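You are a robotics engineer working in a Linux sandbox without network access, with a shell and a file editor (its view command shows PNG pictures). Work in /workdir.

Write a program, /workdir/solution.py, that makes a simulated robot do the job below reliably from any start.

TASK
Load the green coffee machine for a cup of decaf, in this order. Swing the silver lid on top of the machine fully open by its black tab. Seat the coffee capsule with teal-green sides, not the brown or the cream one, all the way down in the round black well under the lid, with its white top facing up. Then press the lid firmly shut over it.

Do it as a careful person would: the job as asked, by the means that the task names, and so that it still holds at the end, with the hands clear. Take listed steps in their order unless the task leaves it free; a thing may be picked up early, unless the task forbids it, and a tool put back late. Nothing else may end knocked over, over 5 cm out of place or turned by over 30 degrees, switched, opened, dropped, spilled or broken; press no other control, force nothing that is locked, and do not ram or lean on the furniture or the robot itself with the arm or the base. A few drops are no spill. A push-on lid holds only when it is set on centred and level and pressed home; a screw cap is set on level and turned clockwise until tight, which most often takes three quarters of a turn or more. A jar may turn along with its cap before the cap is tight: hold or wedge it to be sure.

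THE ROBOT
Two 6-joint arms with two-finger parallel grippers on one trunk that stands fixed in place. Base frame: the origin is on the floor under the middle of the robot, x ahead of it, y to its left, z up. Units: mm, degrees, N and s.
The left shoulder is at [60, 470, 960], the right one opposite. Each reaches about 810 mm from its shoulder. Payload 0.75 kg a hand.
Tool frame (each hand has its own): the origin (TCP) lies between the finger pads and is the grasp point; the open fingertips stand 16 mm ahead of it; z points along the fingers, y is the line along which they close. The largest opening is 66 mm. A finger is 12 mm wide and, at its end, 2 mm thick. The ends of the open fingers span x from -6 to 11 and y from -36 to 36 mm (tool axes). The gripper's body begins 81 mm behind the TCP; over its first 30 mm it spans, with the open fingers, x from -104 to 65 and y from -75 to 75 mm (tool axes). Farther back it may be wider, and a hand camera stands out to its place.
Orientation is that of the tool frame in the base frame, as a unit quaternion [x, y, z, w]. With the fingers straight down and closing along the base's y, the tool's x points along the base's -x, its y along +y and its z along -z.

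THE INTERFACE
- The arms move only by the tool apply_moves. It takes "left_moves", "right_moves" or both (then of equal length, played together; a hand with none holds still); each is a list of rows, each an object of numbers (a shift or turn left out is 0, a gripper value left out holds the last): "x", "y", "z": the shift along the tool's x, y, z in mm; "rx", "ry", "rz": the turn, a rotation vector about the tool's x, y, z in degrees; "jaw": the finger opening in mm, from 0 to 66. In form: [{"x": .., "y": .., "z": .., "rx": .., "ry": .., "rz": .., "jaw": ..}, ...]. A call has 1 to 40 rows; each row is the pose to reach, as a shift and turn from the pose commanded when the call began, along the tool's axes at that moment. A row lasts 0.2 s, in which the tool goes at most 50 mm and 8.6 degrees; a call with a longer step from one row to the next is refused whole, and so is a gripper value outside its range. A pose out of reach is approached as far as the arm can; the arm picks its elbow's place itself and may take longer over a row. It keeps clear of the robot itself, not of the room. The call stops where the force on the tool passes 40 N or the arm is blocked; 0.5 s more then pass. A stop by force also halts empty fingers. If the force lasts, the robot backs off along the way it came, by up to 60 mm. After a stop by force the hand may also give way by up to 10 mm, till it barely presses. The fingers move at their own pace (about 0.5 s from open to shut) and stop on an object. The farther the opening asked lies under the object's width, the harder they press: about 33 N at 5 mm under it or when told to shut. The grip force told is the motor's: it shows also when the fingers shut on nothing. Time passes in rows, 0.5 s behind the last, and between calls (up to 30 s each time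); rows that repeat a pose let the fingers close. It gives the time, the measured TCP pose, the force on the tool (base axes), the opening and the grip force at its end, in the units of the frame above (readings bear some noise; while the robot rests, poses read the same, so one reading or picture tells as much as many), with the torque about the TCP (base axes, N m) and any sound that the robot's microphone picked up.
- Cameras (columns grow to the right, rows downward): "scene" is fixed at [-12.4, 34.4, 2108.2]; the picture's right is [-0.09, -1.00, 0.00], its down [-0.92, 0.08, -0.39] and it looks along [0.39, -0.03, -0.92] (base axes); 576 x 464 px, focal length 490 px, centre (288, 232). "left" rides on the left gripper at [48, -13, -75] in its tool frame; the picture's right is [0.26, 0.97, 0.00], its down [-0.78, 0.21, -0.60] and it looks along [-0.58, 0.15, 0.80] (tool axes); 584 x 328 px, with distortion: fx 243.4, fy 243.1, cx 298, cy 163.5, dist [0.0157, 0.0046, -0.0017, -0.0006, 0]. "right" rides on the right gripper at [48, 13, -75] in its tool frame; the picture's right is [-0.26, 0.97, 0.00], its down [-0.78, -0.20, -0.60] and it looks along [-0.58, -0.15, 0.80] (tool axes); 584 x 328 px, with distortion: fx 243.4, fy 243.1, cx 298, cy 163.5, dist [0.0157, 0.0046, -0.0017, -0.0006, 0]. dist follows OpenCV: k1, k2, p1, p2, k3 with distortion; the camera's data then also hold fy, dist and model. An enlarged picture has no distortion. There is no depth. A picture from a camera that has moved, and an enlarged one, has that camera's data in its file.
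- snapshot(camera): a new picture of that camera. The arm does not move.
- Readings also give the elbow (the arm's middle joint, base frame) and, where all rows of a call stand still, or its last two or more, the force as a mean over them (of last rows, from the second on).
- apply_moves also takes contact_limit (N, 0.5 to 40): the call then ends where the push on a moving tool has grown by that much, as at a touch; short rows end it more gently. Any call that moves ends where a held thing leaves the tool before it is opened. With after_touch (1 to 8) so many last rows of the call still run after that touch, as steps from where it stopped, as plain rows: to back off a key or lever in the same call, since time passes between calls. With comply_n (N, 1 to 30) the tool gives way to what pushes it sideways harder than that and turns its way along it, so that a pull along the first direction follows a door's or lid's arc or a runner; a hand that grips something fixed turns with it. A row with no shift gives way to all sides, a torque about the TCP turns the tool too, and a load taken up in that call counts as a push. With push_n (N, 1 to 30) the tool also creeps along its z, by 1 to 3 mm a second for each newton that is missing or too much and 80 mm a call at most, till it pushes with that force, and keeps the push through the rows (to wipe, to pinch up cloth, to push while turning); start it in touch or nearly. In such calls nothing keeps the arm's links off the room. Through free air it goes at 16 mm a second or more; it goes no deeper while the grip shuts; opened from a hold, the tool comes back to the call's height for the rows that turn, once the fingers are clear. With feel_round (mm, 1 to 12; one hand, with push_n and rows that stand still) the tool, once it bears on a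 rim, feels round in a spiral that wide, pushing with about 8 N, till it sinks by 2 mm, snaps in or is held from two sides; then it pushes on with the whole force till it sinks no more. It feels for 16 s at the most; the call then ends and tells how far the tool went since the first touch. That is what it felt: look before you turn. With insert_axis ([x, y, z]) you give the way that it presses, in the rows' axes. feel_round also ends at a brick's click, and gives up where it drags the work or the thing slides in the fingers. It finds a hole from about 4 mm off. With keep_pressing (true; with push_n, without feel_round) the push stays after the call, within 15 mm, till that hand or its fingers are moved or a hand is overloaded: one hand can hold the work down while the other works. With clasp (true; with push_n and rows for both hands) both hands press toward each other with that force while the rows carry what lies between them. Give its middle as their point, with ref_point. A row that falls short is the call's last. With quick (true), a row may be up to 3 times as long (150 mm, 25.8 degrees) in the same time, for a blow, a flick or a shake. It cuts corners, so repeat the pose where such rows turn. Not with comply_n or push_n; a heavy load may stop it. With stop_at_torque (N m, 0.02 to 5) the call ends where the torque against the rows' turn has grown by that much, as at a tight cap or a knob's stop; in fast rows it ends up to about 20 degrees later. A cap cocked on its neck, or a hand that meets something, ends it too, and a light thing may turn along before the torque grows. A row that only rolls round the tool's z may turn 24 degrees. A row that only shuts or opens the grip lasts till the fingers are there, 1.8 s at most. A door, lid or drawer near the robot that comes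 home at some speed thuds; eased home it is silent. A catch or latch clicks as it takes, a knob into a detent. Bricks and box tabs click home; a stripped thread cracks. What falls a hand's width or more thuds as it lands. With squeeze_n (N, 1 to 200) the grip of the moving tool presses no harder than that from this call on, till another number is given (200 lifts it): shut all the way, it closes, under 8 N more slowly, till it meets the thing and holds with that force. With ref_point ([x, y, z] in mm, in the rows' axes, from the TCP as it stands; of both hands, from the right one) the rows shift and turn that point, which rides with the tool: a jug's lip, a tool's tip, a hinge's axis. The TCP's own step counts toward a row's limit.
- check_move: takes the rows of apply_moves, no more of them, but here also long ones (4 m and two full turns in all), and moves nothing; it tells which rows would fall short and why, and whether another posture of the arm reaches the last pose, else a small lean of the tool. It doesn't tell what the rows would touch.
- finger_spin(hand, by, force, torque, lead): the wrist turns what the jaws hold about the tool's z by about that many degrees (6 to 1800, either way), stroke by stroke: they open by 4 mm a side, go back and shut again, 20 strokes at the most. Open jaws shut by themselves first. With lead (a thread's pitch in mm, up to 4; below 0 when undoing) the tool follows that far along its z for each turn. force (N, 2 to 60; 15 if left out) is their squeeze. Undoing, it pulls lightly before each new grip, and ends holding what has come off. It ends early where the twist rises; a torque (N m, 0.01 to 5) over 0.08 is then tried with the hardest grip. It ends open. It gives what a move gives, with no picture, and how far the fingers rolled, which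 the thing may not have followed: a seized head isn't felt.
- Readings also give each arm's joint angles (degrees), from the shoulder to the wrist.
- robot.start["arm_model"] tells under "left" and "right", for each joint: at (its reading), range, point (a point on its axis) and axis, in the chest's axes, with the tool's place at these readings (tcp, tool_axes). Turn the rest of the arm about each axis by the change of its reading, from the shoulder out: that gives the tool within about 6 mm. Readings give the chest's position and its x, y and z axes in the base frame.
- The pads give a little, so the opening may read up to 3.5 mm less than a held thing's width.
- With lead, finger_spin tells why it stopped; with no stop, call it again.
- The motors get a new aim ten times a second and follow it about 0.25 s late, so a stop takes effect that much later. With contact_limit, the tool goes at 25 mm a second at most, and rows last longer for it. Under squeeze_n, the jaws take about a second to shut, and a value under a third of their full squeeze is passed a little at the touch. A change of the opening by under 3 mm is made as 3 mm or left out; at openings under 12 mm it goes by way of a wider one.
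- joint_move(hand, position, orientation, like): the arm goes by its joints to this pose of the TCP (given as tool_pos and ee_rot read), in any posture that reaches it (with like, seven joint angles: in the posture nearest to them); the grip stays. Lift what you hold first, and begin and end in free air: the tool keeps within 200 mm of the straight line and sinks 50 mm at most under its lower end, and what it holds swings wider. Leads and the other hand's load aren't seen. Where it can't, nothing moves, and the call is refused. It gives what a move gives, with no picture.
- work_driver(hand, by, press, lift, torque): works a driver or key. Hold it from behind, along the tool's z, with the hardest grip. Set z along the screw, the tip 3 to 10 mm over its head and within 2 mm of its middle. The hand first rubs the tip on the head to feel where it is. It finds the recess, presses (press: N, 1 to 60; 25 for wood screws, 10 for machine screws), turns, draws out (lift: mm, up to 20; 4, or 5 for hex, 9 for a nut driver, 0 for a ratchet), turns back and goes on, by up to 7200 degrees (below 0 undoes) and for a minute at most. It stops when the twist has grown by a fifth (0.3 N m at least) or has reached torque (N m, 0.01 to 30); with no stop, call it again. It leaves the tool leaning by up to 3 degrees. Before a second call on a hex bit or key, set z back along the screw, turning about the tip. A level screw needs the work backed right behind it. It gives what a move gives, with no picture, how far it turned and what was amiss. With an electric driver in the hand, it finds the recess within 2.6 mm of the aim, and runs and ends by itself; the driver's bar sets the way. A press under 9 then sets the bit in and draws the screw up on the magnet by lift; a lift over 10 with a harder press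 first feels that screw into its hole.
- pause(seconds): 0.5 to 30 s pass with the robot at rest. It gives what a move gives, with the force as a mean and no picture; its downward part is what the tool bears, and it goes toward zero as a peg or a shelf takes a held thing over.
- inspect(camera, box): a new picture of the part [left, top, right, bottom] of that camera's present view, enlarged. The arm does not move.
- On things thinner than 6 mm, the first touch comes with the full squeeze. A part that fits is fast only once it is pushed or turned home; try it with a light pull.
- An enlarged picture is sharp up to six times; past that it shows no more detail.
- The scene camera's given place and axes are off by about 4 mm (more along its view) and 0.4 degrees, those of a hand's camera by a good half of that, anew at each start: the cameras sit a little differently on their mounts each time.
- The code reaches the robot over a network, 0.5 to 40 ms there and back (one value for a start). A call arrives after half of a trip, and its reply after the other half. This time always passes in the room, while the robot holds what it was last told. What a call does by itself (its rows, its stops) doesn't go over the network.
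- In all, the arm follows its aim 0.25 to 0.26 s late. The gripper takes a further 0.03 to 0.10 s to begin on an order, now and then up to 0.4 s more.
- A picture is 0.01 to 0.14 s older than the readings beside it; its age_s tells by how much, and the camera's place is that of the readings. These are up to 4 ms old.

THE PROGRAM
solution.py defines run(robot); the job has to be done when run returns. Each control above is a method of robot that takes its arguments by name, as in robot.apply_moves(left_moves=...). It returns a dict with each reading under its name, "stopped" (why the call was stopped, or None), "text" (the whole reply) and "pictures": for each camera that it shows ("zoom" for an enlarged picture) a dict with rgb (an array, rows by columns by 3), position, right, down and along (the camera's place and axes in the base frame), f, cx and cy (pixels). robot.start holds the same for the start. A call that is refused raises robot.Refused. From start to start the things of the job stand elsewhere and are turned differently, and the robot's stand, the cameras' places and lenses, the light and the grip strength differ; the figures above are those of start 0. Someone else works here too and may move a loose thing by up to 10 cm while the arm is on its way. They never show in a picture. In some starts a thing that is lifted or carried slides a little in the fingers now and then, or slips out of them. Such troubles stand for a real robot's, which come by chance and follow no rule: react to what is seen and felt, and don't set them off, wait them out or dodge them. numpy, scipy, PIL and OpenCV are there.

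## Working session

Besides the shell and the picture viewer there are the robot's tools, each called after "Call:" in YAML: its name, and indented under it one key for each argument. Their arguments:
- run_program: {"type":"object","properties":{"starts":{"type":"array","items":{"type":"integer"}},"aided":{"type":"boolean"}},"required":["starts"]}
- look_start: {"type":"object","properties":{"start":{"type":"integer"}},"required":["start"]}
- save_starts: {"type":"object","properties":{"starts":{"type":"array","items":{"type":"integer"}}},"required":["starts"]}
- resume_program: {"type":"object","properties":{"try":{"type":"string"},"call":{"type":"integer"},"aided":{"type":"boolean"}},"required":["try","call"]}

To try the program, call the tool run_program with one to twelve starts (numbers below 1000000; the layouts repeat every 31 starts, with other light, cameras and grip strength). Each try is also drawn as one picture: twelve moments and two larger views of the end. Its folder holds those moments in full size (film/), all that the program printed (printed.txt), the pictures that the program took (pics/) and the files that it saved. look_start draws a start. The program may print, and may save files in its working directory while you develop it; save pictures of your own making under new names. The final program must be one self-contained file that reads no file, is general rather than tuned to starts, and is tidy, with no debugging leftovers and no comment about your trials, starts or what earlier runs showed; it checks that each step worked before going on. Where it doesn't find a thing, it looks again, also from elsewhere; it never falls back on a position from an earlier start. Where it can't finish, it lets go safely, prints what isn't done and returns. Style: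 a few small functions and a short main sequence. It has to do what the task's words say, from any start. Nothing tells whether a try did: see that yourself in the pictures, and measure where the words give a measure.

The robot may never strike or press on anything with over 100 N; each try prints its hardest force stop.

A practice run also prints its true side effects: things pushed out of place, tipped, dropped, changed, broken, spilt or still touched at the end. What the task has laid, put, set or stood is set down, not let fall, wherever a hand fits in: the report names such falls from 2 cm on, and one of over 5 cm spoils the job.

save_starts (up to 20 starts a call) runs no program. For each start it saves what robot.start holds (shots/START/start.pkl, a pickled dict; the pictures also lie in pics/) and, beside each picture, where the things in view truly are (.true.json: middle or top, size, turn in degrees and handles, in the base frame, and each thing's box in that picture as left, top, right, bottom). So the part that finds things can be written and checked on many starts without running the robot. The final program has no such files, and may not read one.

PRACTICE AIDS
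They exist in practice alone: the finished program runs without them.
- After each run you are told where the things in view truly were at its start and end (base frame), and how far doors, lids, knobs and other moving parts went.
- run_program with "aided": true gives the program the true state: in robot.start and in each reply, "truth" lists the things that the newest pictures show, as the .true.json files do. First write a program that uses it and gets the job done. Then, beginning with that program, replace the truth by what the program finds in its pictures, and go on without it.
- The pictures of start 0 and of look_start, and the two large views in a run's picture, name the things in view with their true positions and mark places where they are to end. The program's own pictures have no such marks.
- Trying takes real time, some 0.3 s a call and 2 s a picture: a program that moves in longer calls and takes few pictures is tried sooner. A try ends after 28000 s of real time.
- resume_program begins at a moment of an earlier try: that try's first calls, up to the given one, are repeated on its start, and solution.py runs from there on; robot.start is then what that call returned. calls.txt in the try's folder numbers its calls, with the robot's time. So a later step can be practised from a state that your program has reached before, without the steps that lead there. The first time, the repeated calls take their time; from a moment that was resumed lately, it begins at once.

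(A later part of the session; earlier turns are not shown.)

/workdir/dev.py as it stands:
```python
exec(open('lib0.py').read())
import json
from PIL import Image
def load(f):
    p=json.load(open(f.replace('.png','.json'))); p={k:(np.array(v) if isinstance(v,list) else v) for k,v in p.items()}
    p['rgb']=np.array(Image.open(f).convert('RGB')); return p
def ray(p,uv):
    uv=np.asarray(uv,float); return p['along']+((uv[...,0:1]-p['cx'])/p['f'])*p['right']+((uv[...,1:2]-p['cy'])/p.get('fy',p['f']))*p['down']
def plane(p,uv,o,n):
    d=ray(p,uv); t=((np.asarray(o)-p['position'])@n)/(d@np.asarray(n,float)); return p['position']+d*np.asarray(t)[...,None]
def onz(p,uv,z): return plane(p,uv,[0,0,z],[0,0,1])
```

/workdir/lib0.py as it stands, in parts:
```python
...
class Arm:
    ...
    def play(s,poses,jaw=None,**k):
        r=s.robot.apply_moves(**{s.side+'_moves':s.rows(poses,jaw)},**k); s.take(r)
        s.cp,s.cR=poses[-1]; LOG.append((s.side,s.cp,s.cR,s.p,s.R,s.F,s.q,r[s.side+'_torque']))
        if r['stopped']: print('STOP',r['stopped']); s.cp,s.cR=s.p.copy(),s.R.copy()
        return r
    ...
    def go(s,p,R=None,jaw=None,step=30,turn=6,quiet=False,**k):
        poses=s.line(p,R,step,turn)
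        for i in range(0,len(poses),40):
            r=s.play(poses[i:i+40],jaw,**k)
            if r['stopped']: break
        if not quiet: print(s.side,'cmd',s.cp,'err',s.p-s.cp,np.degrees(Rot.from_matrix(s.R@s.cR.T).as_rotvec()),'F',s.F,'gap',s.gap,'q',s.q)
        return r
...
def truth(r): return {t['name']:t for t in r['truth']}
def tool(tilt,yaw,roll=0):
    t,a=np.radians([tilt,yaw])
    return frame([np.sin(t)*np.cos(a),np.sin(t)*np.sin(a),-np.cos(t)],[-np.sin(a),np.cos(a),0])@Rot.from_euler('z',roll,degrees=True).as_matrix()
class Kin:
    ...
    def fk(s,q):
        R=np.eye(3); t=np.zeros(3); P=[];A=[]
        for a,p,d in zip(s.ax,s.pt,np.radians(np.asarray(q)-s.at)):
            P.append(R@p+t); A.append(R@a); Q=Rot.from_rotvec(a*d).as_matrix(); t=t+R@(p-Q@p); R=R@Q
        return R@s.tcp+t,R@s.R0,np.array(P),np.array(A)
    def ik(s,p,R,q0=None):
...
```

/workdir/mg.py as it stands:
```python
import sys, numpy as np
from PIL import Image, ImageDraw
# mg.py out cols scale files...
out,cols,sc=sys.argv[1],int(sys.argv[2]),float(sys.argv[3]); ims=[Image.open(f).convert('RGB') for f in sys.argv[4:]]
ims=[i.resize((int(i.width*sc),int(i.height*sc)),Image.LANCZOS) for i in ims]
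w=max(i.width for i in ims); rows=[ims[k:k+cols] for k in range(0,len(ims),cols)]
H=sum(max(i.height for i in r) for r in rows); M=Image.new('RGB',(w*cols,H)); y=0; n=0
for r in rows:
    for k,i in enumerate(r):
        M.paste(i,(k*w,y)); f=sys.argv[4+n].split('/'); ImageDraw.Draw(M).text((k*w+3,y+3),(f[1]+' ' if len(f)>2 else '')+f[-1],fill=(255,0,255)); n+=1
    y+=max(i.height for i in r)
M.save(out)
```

Call:
run_program:
  starts: [0]
  aided: true

```text
start 0: the program ran to its end; ended at 75 s after 102 calls; force stops 0; side effects: none; picture: runs/007_start0/film.png
truly, at the start (base frame, mm): coffee machine lid middle [440.0, 101.0, 1173.0], turned to -0.0 degrees (shut 0.0, open 100.0); decaf coffee capsule middle [354.0, -266.0, 948.0], turned 43.0 degrees; coffee machine capsule well top [440.0, 105.0, 1136.0], turned 0.0 degrees; coffee machine plug middle [340.0, 373.0, 1026.0], turned 0.0 degrees; coffee machine cord middle [356.0, 327.0, 951.0]; coffee machine small cup key middle [410.0, 220.0, 1138.0], slid to -0.0 (shut 0.0, open 2.0); coffee machine large cup key middle [470.0, 220.0, 1138.0], slid to -0.0 (shut 0.0, open 2.0); coffee machine middle [497.0, 155.0, 1052.0], turned 0.0 degrees; coffee machine tank middle [568.0, 220.0, 1034.0], turned 0.0 degrees; milk frother plug middle [680.0, 373.0, 1026.0], turned 0.0 degrees
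truly, at the end (base frame, mm): coffee machine lid middle [441.0, 152.0, 1217.0], turned to 100.0 degrees (shut 0.0, open 100.0); decaf coffee capsule middle [354.0, -266.0, 948.0], turned 43.0 degrees; coffee machine capsule well top [441.0, 103.0, 1136.0], turned 0.0 degrees; coffee machine small cup key middle [410.0, 218.0, 1138.0], slid to -0.0 (shut 0.0, open 2.0); coffee machine large cup key middle [470.0, 219.0, 1138.0], slid to -0.0 (shut 0.0, open 2.0); coffee machine middle [498.0, 154.0, 1052.0], turned 0.0 degrees; coffee machine tank middle [568.0, 219.0, 1034.0], turned 0.0 degrees; coffee machine plug middle [340.0, 373.0, 1026.0], turned 0.0 degrees; mild coffee capsule middle [555.0, -12.0, 948.0], turned 180.0 degrees; coffee machine cord middle [356.0, 325.0, 951.0]; strong coffee capsule middle [600.0, 0.0, 948.0], turned 180.0 degrees; stirring spoon middle [480.0, -110.0, 940.0], turned -165.0 degrees; wrapped shortbread middle [570.0, -130.0, 943.0], turned -150.0 degrees; milk jug middle [710.0, -10.0, 986.0], turned -30.0 degrees; milk frother plug middle [680.0, 373.0, 1026.0], turned 0.0 degrees
truly, parts that move: coffee machine lid turns from 0 (shut) to 100 (open) degrees: -0 at the start, -0 to 100 on the way, 100 at the end; coffee machine small cup key slides from 0 (shut) to 2 (open) mm: -0 at the start, -0 to -0 on the way, -0 at the end; coffee machine large cup key slides from 0 (shut) to 2 (open) mm: -0 at the start, -0 to -0 on the way, -0 at the end
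left cmd [ 376.    66.7 1153. ] err [-2.7  1.7  0.3] [0.3 0.2 0.2] F [-0.8 -2.1  4.7] gap 0.0 q [73.3, 12.4, 0.0, 84.2, -76.0, 72.6, 91.9]
left cmd [ 428.    66.7 1153. ] err [-3.3  0.3 -2.9] [0.9 0.1 0.3] F [-8.7 13.8 -3.9] gap 0.0 q [67.0, 16.3, 0.0, 79.3, -75.9, 66.9, 88.7]
0 err [ 0.4 -2.4 -9.3] F [-5.6  6.5 -4.2] lid 4.8 None
10 err [ 0.9 -5.9 -3.9] F [-4.5  6.9 -8.7] lid 18.9 None
30 err [ 1.1 -6.7 -8.7] F [-2.9 -0.3 -8.9] lid 36.3 None
50 err [1.3 0.6 3.7] F [-0.1 -7.6 -2.9] lid 64.0 None
70 err [0.7 2.6 6.7] F [  5.5 -17.8   8.9] lid 82.0 None
85 err [ 0.3 -0.4  1.9] F [  5.2 -16.8   8. ] lid 93.4 None
93 err [-0.7 -2.2  0.3] F [  8.3 -19.1   9.5] lid 100.0 None
98 err [-2.8 -6.2  1.5] F [  8.1 -25.   12.2] lid 100.0 None
left cmd [ 368.6  167.4 1270.5] err [ 1.8 -8.  -8.6] [ 1.3  0.4 -0.2] F [  6.5 -13.1   7.6] gap 0.0 q [69.2, -4.2, 0.0, 84.3, -70.5, 73.3, 73.1]
100.0
left cmd [ 331.5  114.  1214. ] err [-0.6  1.1 -1.4] [ 0.7 -0.7 -0. ] F [ -2.6  13.3 -10.3] gap 66.0 q [73.4, 3.9, 0.0, 72.5, -52.8, 84.8, 68.7]
left cmd [ 381.5   99.  1219. ] err [-4.5 -1.7 -2.1] [ 0.6 -0.5 -0.4] F [ -7.2  14.9 -14. ] gap 66.0 q [64.9, 15.9, 0.0, 49.4, -40.3, 91.2, 54.7]
left cmd [ 396.5  109.  1194. ] err [  0.9  -8.  -14.7] [1.9 1.  0.3] F [  8.4 -17.9   9.2] gap 36.0 q [64.8, 11.4, 0.0, 68.3, -49.4, 77.7, 65.0]
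left cmd [ 371.5   94.  1209. ] err [-0.6 -1.5 -6.6] [0.8 0.1 0. ] F [-2.9 11.5 -9.7] gap 36.0 q [68.8, 11.2, 0.0, 64.4, -50.6, 82.3, 65.2]
```

```bash
cd /workdir; python3 mg.py v/a.png 2 1 $(ls runs/007_start0/pics/*zoom.png); cat > t6.py <<'E'
exec(open('dev.py').read())
st=pickle.load(open('shots/0/start.pkl','rb')); K=Kin(st,'left')
LOG=pickle.load(open('runs/007_start0/log.pkl','rb'))
np.set_printoptions(precision=2,suppress=True,linewidth=220)
pq=None
for i,(side,cp,cR,p,R,F,q,T) in enumerate(LOG):
    q=np.array(q)[K.k]; qc,_=K.ik(cp,cR,q); qm,_=K.ik(p,R,q)
    P,_,J,A=K.fk(qm); tau=np.cross(A,P-J)@F/1000+A@T
    if i>=len(LOG)-72 and i%2==0 or 4<i<19: print(i,'c-m',qc-qm,'dm',qm-pq,'tau',tau,'err',(p-cp).round(1))
    if i%2==0 or i<19 or pq is None: pq=qm
E
python3 t6.py
```

```text
5 c-m [-0.61 -1.35 -0.68  0.24 -0.12 -0.42] dm [-0.01  0.   -3.83  1.22  0.51 -4.59] tau [-0.33  2.55  3.46  1.43  1.22  0.01] err [ -2.1  -7.9 -16.1]
6 c-m [-0.83 -2.34 -0.78  0.38  0.03 -0.65] dm [-0.58 -1.64 -2.48  2.    0.77 -5.35] tau [ 1.58  4.14  3.15  1.51 -0.04  0.02] err [ -1.1 -14.6 -24.8]
7 c-m [-0.77 -2.11 -0.65  0.43 -0.08 -0.64] dm [-1.53 -4.27 -0.86  2.13  0.47 -5.31] tau [ 2.82  3.28  1.01  0.81 -1.3   0.02] err [  0.2 -14.  -21.1]
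8 c-m [-0.71 -1.88 -0.04  0.59 -0.42 -0.62] dm [-1.68 -4.8   3.12  0.77 -0.79 -1.5 ] tau [ 4.24  1.47 -3.04 -0.74 -3.59 -0.04] err [  0.8 -11.4 -14.4]
9 c-m [-0.75 -1.95  0.31  0.51 -0.48 -0.43] dm [-1.38 -3.75  4.77  0.14 -1.73  0.51] tau [ 4.1   1.67 -2.85 -0.6  -3.35 -0.02] err [  1.1 -11.8 -12.5]
10 c-m [-0.93 -1.85  0.11  0.5   0.01 -0.31] dm [-0.83 -2.43  3.32  0.07 -1.71  0.25] tau [ 4.07  2.05 -3.57 -0.78 -3.97  0.02] err [  0.3 -14.  -12.2]
11 c-m [-1.66 -2.1   0.56  0.53  0.18 -0.31] dm [-0.24 -1.41  1.68  0.14 -1.22  0.07] tau [ 6.25  2.34 -4.74 -0.83 -5.22  0.09] err [ -2.5 -20.2 -10.7]
12 c-m [-0.18 -1.43  0.16  0.1  -0.01  0.06] dm [ 8.82 -3.29  3.54 -3.24  9.4   4.11] tau [ 2.45  1.2  -2.94 -0.82 -3.41  0.07] err [ 1.8 -8.  -8.6]
13 c-m [-0.29  0.27 -1.01  0.91  0.15 -0.27] dm [  4.17   8.14 -11.78  17.72  11.48  -4.21] tau [-2.43  0.68  3.84  0.83  2.83 -0.01] err [-0.6  1.1 -1.4]
14 c-m [-0.87  0.51 -1.5   0.9   0.38 -0.53] dm [ -8.48  11.94 -22.97  12.42   6.36 -14.1 ] tau [-1.89  2.08  4.64  0.7   3.8   0.03] err [-4.5 -1.7 -2.1]
15 c-m [-0.4  -2.28  0.83  0.05 -1.01  0.03] dm [ -0.15  -4.35  18.4   -8.99 -13.23  10.12] tau [ 2.75  0.17 -4.32 -0.66 -3.96 -0.  ] err [  0.9  -8.  -14.7]
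16 c-m [-0.21 -0.24 -0.92  0.31  0.14 -0.44] dm [ 3.94 -0.41 -3.45 -1.23  4.21  0.33] tau [-2.18  1.4   3.6   0.97  2.51  0.05] err [-0.6 -1.5 -6.6]
17 c-m [-0.62  0.01 -0.61  0.54 -0.35 -0.32] dm [-0.12  0.09 -0.8  -0.03  0.19 -0.55] tau [-2.31  0.21  4.07  0.87  4.01  0.05] err [-3.6 -1.1 -2.6]
18 c-m [-0.63  0.08 -0.78  0.67 -0.51 -0.42] dm [-0.52  0.28 -0.31  0.07 -0.13 -0.33] tau [-2.12  0.61  4.21  0.85  4.18  0.02] err [-3.7 -0.1 -3. ]
20 c-m [-0.33 -0.2  -0.25  0.57 -0.49 -0.14] dm [-0.56  0.46 -0.79  0.21 -0.16 -0.5 ] tau [-0.78 -0.71  0.19 -0.26  0.88 -0.04] err [-1.3 -0.1 -2.3]
22 c-m [-0.2  -0.49  0.05  0.37 -0.08 -0.09] dm [ 0.39 -0.06  0.2   0.   -0.12  0.39] tau [ 0.38 -1.32 -1.85 -0.52 -1.28 -0.01] err [ 0.1 -2.3 -2.9]
24 c-m [-0.12 -0.89  0.35  0.32 -0.14  0.09] dm [ 0.45  0.05  0.19 -0.16  0.36  0.26] tau [ 1.09 -1.2  -2.79 -0.62 -2.37  0.02] err [ 1.1 -3.5 -4.5]
26 c-m [-0.11 -1.14  0.18  0.26  0.09  0.04] dm [ 0.52 -0.07  0.62 -0.14  0.08  0.48] tau [ 1.75 -0.7  -3.06 -0.52 -2.95  0.01] err [ 1.6 -5.2 -7.4]
28 c-m [-0.12 -1.54  0.25  0.27 -0.05 -0.06] dm [ 0.54  0.07  0.39 -0.21  0.46  0.53] tau [ 1.89  0.06 -3.33 -0.58 -3.68 -0.03] err [  2.   -6.4 -10.3]
30 c-m [-0.09 -1.75  0.18  0.32  0.05  0.04] dm [ 0.5  -0.1   0.5  -0.24  0.22  0.32] tau [ 2.07  0.33 -3.65 -0.61 -4.13 -0.04] err [  2.6  -7.3 -12.1]
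32 c-m [-0.55 -1.49 -0.18  0.55 -0.37 -0.37] dm [-0.08  0.05 -0.08 -0.04  0.1  -0.01] tau [ 0.94  1.41  0.26  0.4  -0.43  0.04] err [ -0.8  -6.8 -12.1]
34 c-m [-0.46 -1.17 -0.16  0.52 -0.56 -0.15] dm [-0.63  0.   -0.47  0.22 -0.13 -0.65] tau [-0.2   1.28  2.39  0.78  1.94  0.06] err [-0.8 -4.5 -9.7]
36 c-m [-0.51 -0.85 -0.35  0.64 -0.51 -0.16] dm [-0.48  0.02 -0.27  0.08 -0.35 -0.43] tau [-0.99  2.02  3.53  0.99  2.59  0.02] err [-1.4 -3.4 -8. ]
38 c-m [-0.47 -0.48 -0.53  0.57 -0.51 -0.29] dm [-0.56 -0.04 -0.28  0.26 -0.3  -0.29] tau [-1.81  1.02  3.48  0.74  3.22  0.02] err [-1.9 -1.7 -6.3]
40 c-m [-0.62 -0.15 -0.42  0.66 -0.59 -0.31] dm [-0.37  0.03 -0.62  0.11 -0.21 -0.42] tau [-2.04  0.93  4.16  0.89  3.96  0.04] err [-3.3 -1.  -2.8]
42 c-m [-0.53 -1.87  0.28  0.57 -0.51  0.01] dm [-0.54  0.04  1.64  0.19 -0.84 -0.09] tau [ 3.31  0.42 -3.64 -0.54 -3.61 -0.03] err [  0.3  -8.  -12.7]
44 c-m [-0.46 -1.51 -0.51  0.64 -0.27 -0.24] dm [-0.18 -0.77  1.36 -0.06 -0.42  0.3 ] tau [ 1.64  0.96 -1.37 -0.14 -1.69 -0.02] err [  0.3  -6.3 -14.1]
46 c-m [-0.23 -0.63 -0.5   0.57 -0.12 -0.3 ] dm [ 0.   -0.07 -1.12  0.02  0.21 -0.03] tau [-2.27  2.17  3.83  0.83  2.25  0.02] err [ 0.3 -2.2 -6.9]
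48 c-m [-0.18  0.16 -1.    0.51  0.12 -0.35] dm [ 0.17  0.06 -0.69  0.03  0.14 -0.07] tau [-3.27  1.13  4.72  0.85  3.77 -0.  ] err [-0.7  0.6 -3.4]
50 c-m [-0.09  0.12 -0.98  0.28  0.23 -0.33] dm [ 0.12  0.89 -1.22  0.18  0.28 -0.16] tau [-2.94  0.79  4.28  0.82  3.61  0.03] err [-0.3  0.3 -4. ]
52 c-m [-0.18  0.08 -0.8   0.46 -0.02 -0.35] dm [ 0.31  0.92 -1.43 -0.21  0.65 -0.13] tau [-3.41  1.03  4.46  0.76  3.75  0.04] err [-0.7  0.5 -3.1]
54 c-m [-0.15  0.18 -0.95  0.41  0.12 -0.42] dm [ 0.18  0.78 -1.12  0.02  0.26 -0.1 ] tau [-3.01  0.65  4.17  0.74  3.73  0.02] err [-0.7  0.6 -3.1]
56 c-m [-0.36 -0.87  0.47  0.44 -0.5  -0.15] dm [ 0.    0.17 -0.14 -0.    0.21 -0.08] tau [ 0.67 -1.65 -2.89 -0.87 -1.92  0.02] err [-0.6 -3.5 -3.9]
58 c-m [-0.58 -1.55  0.1   0.49 -0.5  -0.1 ] dm [-0.   -0.18  1.59 -0.   -0.39  0.09] tau [ 3.2  -0.29 -3.51 -0.46 -3.21 -0.05] err [ -0.9  -7.1 -11.6]
60 c-m [-0.52 -2.    0.06  0.54 -0.53 -0.14] dm [-0.27 -0.4   1.25 -0.02 -0.36  0.18] tau [ 3.4   0.2  -4.1  -0.58 -4.03 -0.04] err [  0.3  -8.3 -15.4]
62 c-m [-0.59 -1.85 -0.33  0.53 -0.28 -0.31] dm [-0.16 -0.99  1.56  0.05 -0.63  0.29] tau [ 3.34  0.58 -3.91 -0.55 -3.94 -0.  ] err [ -0.2  -8.6 -16.2]
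64 c-m [-0.47 -2.05  0.12  0.49 -0.4  -0.15] dm [-0.34 -0.63  0.69  0.08 -0.25 -0.06] tau [ 3.57  0.38 -4.18 -0.63 -4.04 -0.03] err [  0.9  -8.7 -15.2]
66 c-m [-0.51 -1.51 -0.51  0.64 -0.02 -0.26] dm [ 0.04 -0.03 -1.67  0.07  0.77 -1.27] tau [-0.28  2.91  2.95  1.07  0.92  0.02] err [  0.3  -7.6 -13.8]
68 c-m [-0.41 -1.4   0.06  0.49 -0.29  0.03] dm [-0.1   0.04 -1.16  0.2   0.57 -0.63] tau [ 0.91  1.29  0.54  0.43 -0.26 -0.02] err [  0.4  -6.4 -10.2]
70 c-m [-0.43 -1.53  0.15  0.47 -0.47 -0.06] dm [ 0.02 -0.15  1.09 -0.08 -0.41  0.78] tau [ 2.64  0.04 -3.6  -0.55 -3.36 -0.02] err [  0.3  -6.4 -10.9]
72 c-m [-0.41 -1.82  0.68  0.29 -0.68  0.16] dm [-0.02  0.03  0.61  0.07 -0.36  0.47] tau [ 2.75  0.24 -3.38 -0.4  -3.25 -0.04] err [  0.5  -7.3 -10.7]
74 c-m [-0.41 -2.09  0.55  0.33 -0.65 -0.05] dm [-0.    0.03  1.25 -0.15 -0.6   0.89] tau [ 2.97  0.46 -3.82 -0.45 -3.73 -0.01] err [  1.   -8.2 -13.6]
76 c-m [-0.44 -2.13  0.39  0.36 -0.55  0.02] dm [ 0.03 -0.18  1.25 -0.15 -0.66  0.6 ] tau [ 3.36  0.65 -4.11 -0.5  -4.08 -0.02] err [  0.9  -8.6 -14.7]
78 c-m [-0.36 -2.06  0.51  0.11 -0.58  0.21] dm [-0.09 -0.28  0.94  0.12 -0.52  0.48] tau [ 3.34  0.85 -3.8  -0.34 -3.85  0.01] err [  0.9  -8.1 -14. ]
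80 c-m [-0.37 -1.82 -0.44  0.34 -0.02 -0.27] dm [ 0.01 -0.04 -0.11 -0.11 -0.   -0.19] tau [0.4  3.53 2.56 1.24 0.06 0.01] err [  1.   -8.  -16.7]
82 c-m [-0.35 -1.54 -0.63  0.44 -0.07 -0.31] dm [-0.01 -0.05 -0.91  0.02  0.61 -0.63] tau [-0.59  3.08  2.86  1.03  0.65  0.01] err [  0.8  -6.6 -15.4]
84 c-m [-0.4  -1.32 -0.57  0.61 -0.08 -0.46] dm [ 0.05  0.02 -1.18 -0.06  0.58 -0.53] tau [-1.03  2.63  2.95  0.88  1.05  0.01] err [  0.5  -5.9 -12.8]
86 c-m [-0.39 -0.95 -0.69  0.63  0.02 -0.36] dm [-0.01 -0.11 -1.04  0.09  0.48 -0.79] tau [-1.24  2.04  3.16  0.82  1.63  0.02] err [  0.1  -4.7 -10.3]
88 c-m [-0.4  -0.73 -0.67  0.63  0.05 -0.4 ] dm [ 0.02  0.06 -1.2   0.1   0.56 -0.66] tau [-1.53  1.98  3.75  0.93  2.31  0.03] err [-0.3 -4.1 -8.4]
```

View /workdir/v/a.png

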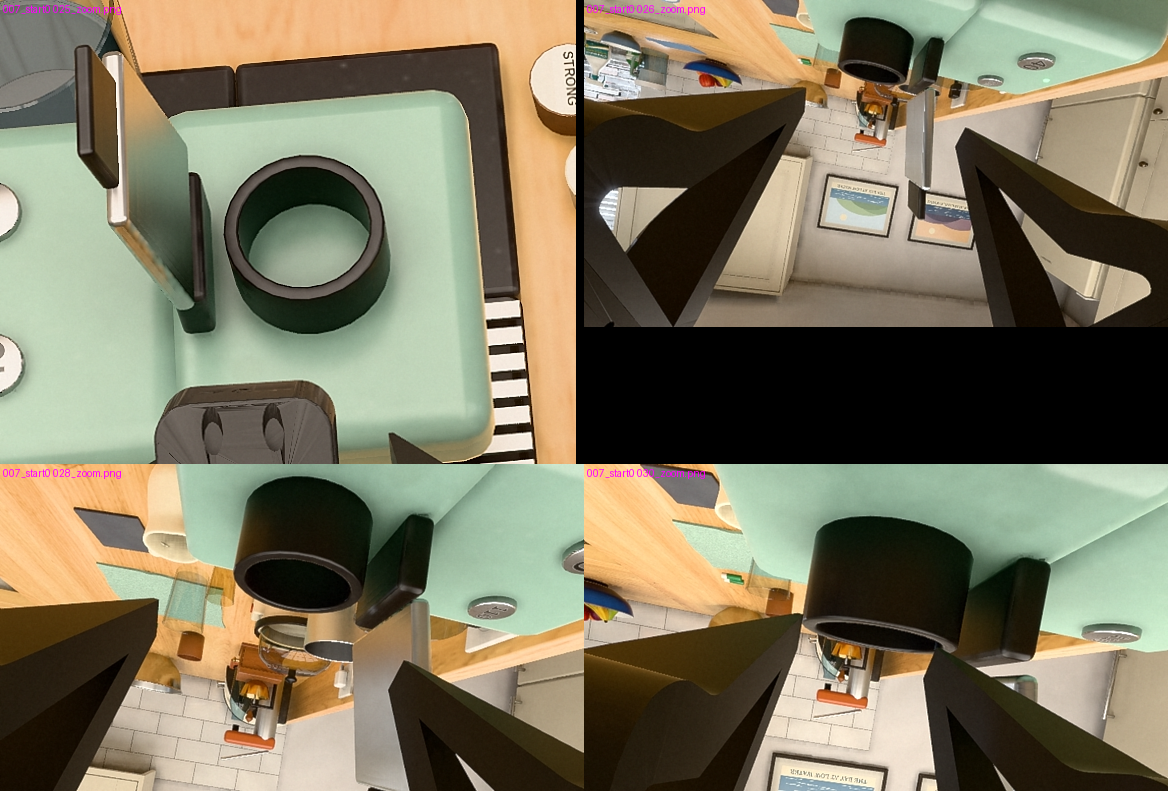

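```bash
cd /workdir; cat > e5.py <<'E'
def wig(A,K,tag):
    q0,_=K.ik(A.cp,A.cR,np.array(A.q)[K.k]); out=[]; prev=q0
    for s in [1,-1,1,-1]:
        qs=[prev+(q0+s*np.array([2,2.5,-2.5,3,3,3])-prev)*t for t in (.25,.5,.75,1)]; prev=qs[-1]
        A.play([K.fk(q)[:2] for q in qs]); qm,_=K.ik(A.p,A.R,prev); out.append((prev-qm))
    o=np.array(out); print(tag,'w',np.round(np.abs(o[2]-o[3]),2).tolist(),np.round(np.abs(o[2]-o[1]),2).tolist(),'mid',np.round((o[2]+o[3])/2,2).tolist())
def run(robot):
    T=truth(robot.start)
    W=np.array(T['coffee machine capsule well']['top'])
    L=Arm(robot,'left'); K=Kin(robot.start,'left'); R=Arm(robot,'right'); KR=Kin(robot.start,'right')
    L.go([290,400,1230],tool(40,-20),quiet=True)
    L.go(W+[-80,-10,120],tool(65,0),quiet=True); wig(L,K,'L well')
    L.go(W+[-160,-160,60],tool(55,-25),quiet=True)
    L.go(W+[-130,-170,-90],tool(55,-25),quiet=True); wig(L,K,'L stage')
    L.go(W+[-160,-160,60],tool(55,-25),quiet=True); L.go([290,400,1230],tool(40,-20),quiet=True)
    R.go([330,-330,1050],tool(30,25),quiet=True); wig(R,KR,'R near')
    R.go(W+[-130,-190,-90],tool(30,45),quiet=True); wig(R,KR,'R stage')
E
cat lib0.py e5.py > solution.py
```

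```text
(no output)
```

Call:
run_program:
  starts: [8,21,3]
  aided: true

```text
start 8: the program ran to its end; ended at 40 s after 24 calls; force stops 0; side effects: none; picture: runs/008_start8/film.png
truly, at the start (base frame, mm): coffee machine lid middle [490.0, 51.0, 1173.0], turned to -0.0 degrees (shut 0.0, open 100.0); decaf coffee capsule middle [380.0, -367.0, 948.0], turned -143.0 degrees; coffee machine capsule well top [490.0, 55.0, 1136.0], turned 0.0 degrees; coffee machine plug middle [390.0, 323.0, 1026.0], turned 0.0 degrees; coffee machine cord middle [406.0, 277.0, 951.0]; coffee machine small cup key middle [460.0, 170.0, 1138.0], slid to -0.0 (shut 0.0, open 2.0); coffee machine large cup key middle [520.0, 170.0, 1138.0], slid to -0.0 (shut 0.0, open 2.0); coffee machine middle [547.0, 105.0, 1052.0], turned 0.0 degrees; stirring spoon middle [530.0, -160.0, 940.0], turned -165.0 degrees
truly, at the end (base frame, mm): coffee machine lid middle [505.0, 50.0, 1173.0], turned to -0.0 degrees (shut 0.0, open 100.0); decaf coffee capsule middle [380.0, -367.0, 948.0], turned -143.0 degrees; coffee machine capsule well top [505.0, 53.0, 1136.0], turned 3.0 degrees; stirring spoon middle [530.0, -160.0, 940.0], turned -165.0 degrees; mild coffee capsule middle [605.0, -62.0, 948.0], turned 180.0 degrees; wrapped shortbread middle [620.0, -180.0, 943.0], turned -150.0 degrees; strong coffee capsule middle [650.0, -50.0, 948.0], turned 180.0 degrees; coffee machine plug middle [390.0, 323.0, 1026.0], turned 0.0 degrees; coffee machine middle [559.0, 107.0, 1052.0], turned 3.0 degrees; coffee machine small cup key middle [468.0, 166.0, 1138.0], slid to -0.0 (shut 0.0, open 2.0); coffee machine large cup key middle [528.0, 170.0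, 1138.0], slid to -0.0 (shut 0.0, open 2.0); milk jug middle [760.0, -60.0, 986.0], turned -30.0 degrees; coffee machine cord middle [409.0, 273.0, 951.0]; coffee machine tank middle [626.0, 176.0, 1034.0], turned 3.0 degrees
truly, parts that move: coffee machine lid turns from 0 (shut) to 100 (open) degrees: -0 at the start, -0 to -0 on the way, -0 at the end; coffee machine small cup key slides from 0 (shut) to 2 (open) mm: -0 at the start, -0 to -0 on the way, -0 at the end; coffee machine large cup key slides from 0 (shut) to 2 (open) mm: -0 at the start, -0 to -0 on the way, -0 at the end; milk frother start key slides from 0 (shut) to 2 (open) mm: -0 at the start, -0 to -0 on the way, -0 at the end
L well w [0.32, 2.63, 1.3, 0.53, 0.82, 0.25] [0.38, 2.41, 0.72, 0.42, 0.73, 0.28] mid [-0.27, -1.57, 0.61, 0.24, -0.32, 0.42]
L stage w [1.79, 3.62, 1.34, 0.89, 1.79, 1.79] [1.87, 3.9, 1.37, 0.69, 2.01, 2.37] mid [5.34, 8.26, -13.93, 10.3, -0.34, -9.25]
R near w [0.56, 1.73, 1.27, 0.32, 0.71, 0.43] [0.63, 1.52, 1.12, 0.29, 0.64, 0.75] mid [-0.13, -0.38, 0.06, 0.44, -0.25, -0.19]
R stage w [0.29, 2.05, 1.08, 0.37, 0.56, 0.42] [0.3, 2.01, 0.98, 0.25, 0.39, 0.6] mid [-0.24, -0.79, -0.15, 0.71, -0.24, -0.28]

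start 21: the program ran to its end; ended at 40 s after 24 calls; force stops 2, the hardest at 40 N; side effects: none; picture: runs/008_start21/film.png
truly, at the start (base frame, mm): coffee machine lid middle [590.0, 201.0, 1173.0], turned to -0.0 degrees (shut 0.0, open 100.0); decaf coffee capsule middle [495.0, -244.0, 948.0], turned 170.0 degrees; coffee machine capsule well top [590.0, 205.0, 1136.0], turned 0.0 degrees; coffee machine plug middle [490.0, 473.0, 1026.0], turned 0.0 degrees; coffee machine cord middle [506.0, 427.0, 951.0]; coffee machine small cup key middle [560.0, 320.0, 1138.0], slid to -0.0 (shut 0.0, open 2.0); coffee machine large cup key middle [620.0, 320.0, 1138.0], slid to -0.0 (shut 0.0, open 2.0); coffee machine middle [647.0, 255.0, 1052.0], turned 0.0 degrees
truly, at the end (base frame, mm): coffee machine lid middle [590.0, 201.0, 1173.0], turned to -0.0 degrees (shut 0.0, open 100.0); decaf coffee capsule middle [495.0, -244.0, 948.0], turned 170.0 degrees; coffee machine capsule well top [590.0, 205.0, 1136.0], turned 0.0 degrees; stirring spoon middle [630.0, -10.0, 940.0], turned -165.0 degrees; mild coffee capsule middle [705.0, 88.0, 948.0], turned 180.0 degrees; wrapped shortbread middle [720.0, -30.0, 943.0], turned -150.0 degrees; coffee machine plug middle [490.0, 473.0, 1026.0], turned 0.0 degrees; coffee machine small cup key middle [560.0, 320.0, 1138.0], slid to -0.0 (shut 0.0, open 2.0); coffee machine middle [647.0, 255.0, 1052.0], turned 0.0 degrees; strong coffee capsule middle [750.0, 100.0, 948.0], turned 180.0 degrees; coffee machine large cup key middle [620.0, 320.0, 1138.0], slid to -0.0 (shut 0.0, open 2.0); coffee machine cord middle [506.0, 427.0, 951.0]; coffee machine tank middle [718.0, 320.0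, 1034.0], turned 0.0 degrees; milk jug middle [860.0, 90.0, 986.0], turned -30.0 degrees
truly, parts that move: coffee machine lid turns from 0 (shut) to 100 (open) degrees: -0 at the start, -0 to -0 on the way, -0 at the end; coffee machine small cup key slides from 0 (shut) to 2 (open) mm: -0 at the start, -0 to -0 on the way, -0 at the end; coffee machine large cup key slides from 0 (shut) to 2 (open) mm: -0 at the start, -0 to -0 on the way, -0 at the end
L well w [0.56, 2.41, 1.74, 0.65, 1.46, 0.15] [0.56, 2.6, 2.04, 0.79, 1.19, 0.06] mid [-0.33, -0.72, -0.6, 0.48, -0.03, -0.34]
L stage w [0.65, 2.45, 1.31, 0.07, 1.15, 0.72] [0.68, 2.6, 1.34, 0.03, 1.17, 0.93] mid [-0.15, -1.05, -0.21, 0.36, -0.18, -0.06]
R near w [0.74, 1.95, 1.72, 0.28, 1.15, 0.72] [0.64, 1.55, 1.14, 0.36, 0.58, 0.6] mid [-0.11, -0.24, -0.02, 0.41, -0.32, -0.09]
STOP stopped in row 4 (right hand): the force on the tool passed its limit at 40 N (the readings are from after the stop); the commanded pose is now the measured one
STOP stopped in row 4 (right hand): the force on the tool passed its limit at 40 N (the readings are from after the stop); the commanded pose is now the measured one
R stage w [1.87, 4.15, 2.42, 2.8, 2.79, 2.29] [1.38, 4.37, 2.85, 1.51, 3.42, 1.63] mid [-0.97, -1.66, 0.6, -1.17, -0.69, -1.16]

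start 3: the program ran to its end; ended at 40 s after 24 calls; force stops 0; side effects: none; picture: runs/008_start3/film.png
truly, at the start (base frame, mm): coffee machine lid middle [440.0, 51.0, 1173.0], turned to -0.0 degrees (shut 0.0, open 100.0); decaf coffee capsule middle [340.0, -372.0, 948.0], turned 64.0 degrees; coffee machine capsule well top [440.0, 55.0, 1136.0], turned 0.0 degrees; coffee machine plug middle [340.0, 323.0, 1026.0], turned 0.0 degrees; coffee machine cord middle [356.0, 277.0, 951.0]; coffee machine small cup key middle [410.0, 170.0, 1138.0], slid to -0.0 (shut 0.0, open 2.0); coffee machine large cup key middle [470.0, 170.0, 1138.0], slid to -0.0 (shut 0.0, open 2.0); coffee machine middle [497.0, 105.0, 1052.0], turned 0.0 degrees; stirring spoon middle [480.0, -160.0, 940.0], turned -165.0 degrees; coffee machine tank middle [568.0, 170.0, 1034.0], turned 0.0 degrees; milk frother plug middle [680.0, 323.0, 1026.0], turned 0.0 degrees
truly, at the end (base frame, mm): coffee machine lid middle [440.0, 51.0, 1173.0], turned to -0.0 degrees (shut 0.0, open 100.0); decaf coffee capsule middle [340.0, -372.0, 948.0], turned 64.0 degrees; coffee machine capsule well top [440.0, 55.0, 1136.0], turned 0.0 degrees; stirring spoon middle [480.0, -160.0, 940.0], turned -165.0 degrees; mild coffee capsule middle [555.0, -62.0, 948.0], turned 180.0 degrees; coffee machine plug middle [340.0, 323.0, 1026.0], turned 0.0 degrees; wrapped shortbread middle [570.0, -180.0, 943.0], turned -150.0 degrees; strong coffee capsule middle [600.0, -50.0, 948.0], turned 180.0 degrees; coffee machine middle [497.0, 105.0, 1052.0], turned 0.0 degrees; coffee machine small cup key middle [410.0, 170.0, 1138.0], slid to -0.0 (shut 0.0, open 2.0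); coffee machine cord middle [356.0, 277.0, 951.0]; coffee machine large cup key middle [470.0, 170.0, 1138.0], slid to -0.0 (shut 0.0, open 2.0); milk jug middle [710.0, -60.0, 986.0], turned -30.0 degrees; coffee machine tank middle [568.0, 170.0, 1034.0], turned 0.0 degrees
truly, parts that move: coffee machine lid turns from 0 (shut) to 100 (open) degrees: -0 at the start, -0 to -0 on the way, -0 at the end; coffee machine small cup key slides from 0 (shut) to 2 (open) mm: -0 at the start, -0 to -0 on the way, -0 at the end; coffee machine large cup key slides from 0 (shut) to 2 (open) mm: -0 at the start, -0 to -0 on the way, -0 at the end; milk frother start key slides from 0 (shut) to 2 (open) mm: -0 at the start, -0 to -0 on the way, -0 at the end
L well w [0.25, 2.53, 1.72, 0.69, 1.05, 0.27] [0.34, 2.64, 1.97, 0.6, 1.3, 0.15] mid [-0.42, -1.15, -0.33, 0.47, -0.09, -0.04]
L stage w [0.43, 2.36, 1.76, 0.29, 1.72, 0.32] [0.48, 2.24, 1.49, 0.03, 1.37, 0.56] mid [2.77, 4.7, -8.61, 5.88, -0.75, -4.84]
R near w [0.41, 1.64, 1.18, 0.39, 0.83, 0.38] [0.29, 1.88, 1.45, 0.55, 0.96, 0.07] mid [-0.34, -0.16, -0.11, 0.62, -0.12, -0.39]
R stage w [0.27, 2.26, 1.47, 0.45, 1.02, 0.42] [0.25, 2.18, 1.47, 0.44, 1.01, 0.29] mid [-0.36, -0.67, -0.17, 0.98, -0.31, -0.56]
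```

```bash
cd /workdir; cat > t7.py <<'E'
exec(open('dev.py').read())
st=pickle.load(open('shots/21/start.pkl','rb')); K=Kin(st,'left'); KR=Kin(st,'right')
print('R21',KR.ik(np.array([460,15,1046.]),tool(30,45),[40,20,60,0,60,0]))
print('L8 via',K.ik(np.array([330,-105,1196.]),tool(55,-25),[60,20,60,-30,60,40]),'stage',K.ik(np.array([360,-115,1046.]),tool(55,-25),[60,20,60,-30,60,40]))
E
python3 t7.py; ls runs/008_start21/film | tr '\n' ' '; python3 mg.py v/a.png 2 0.9 runs/008_start21/film/11*.png $(ls runs/008_start8/film/*.png | sed -n 6p)
```

```text
R21 (array([51.5, 39.4, 38. , -3.4, 72.8,  6.6]), np.float64(0.0007845380421250913))
L8 via (array([ 76.4,  49.4,   2. , -38.9,  87.1,  37.5]), np.float64(14.839013918642422)) stage (array([ 73.6,  39.9,  48.5, -46.2,  58.4,  61.7]), np.float64(0.002873209194831361))
00_0s.png 01_6s.png 02_6s.png 03_12s.png 04_18s.png 05_18s.png 06_24s.png 07_24s.png 08_30s.png 09_36s.png 10_36s.png 11_40s.png 
```

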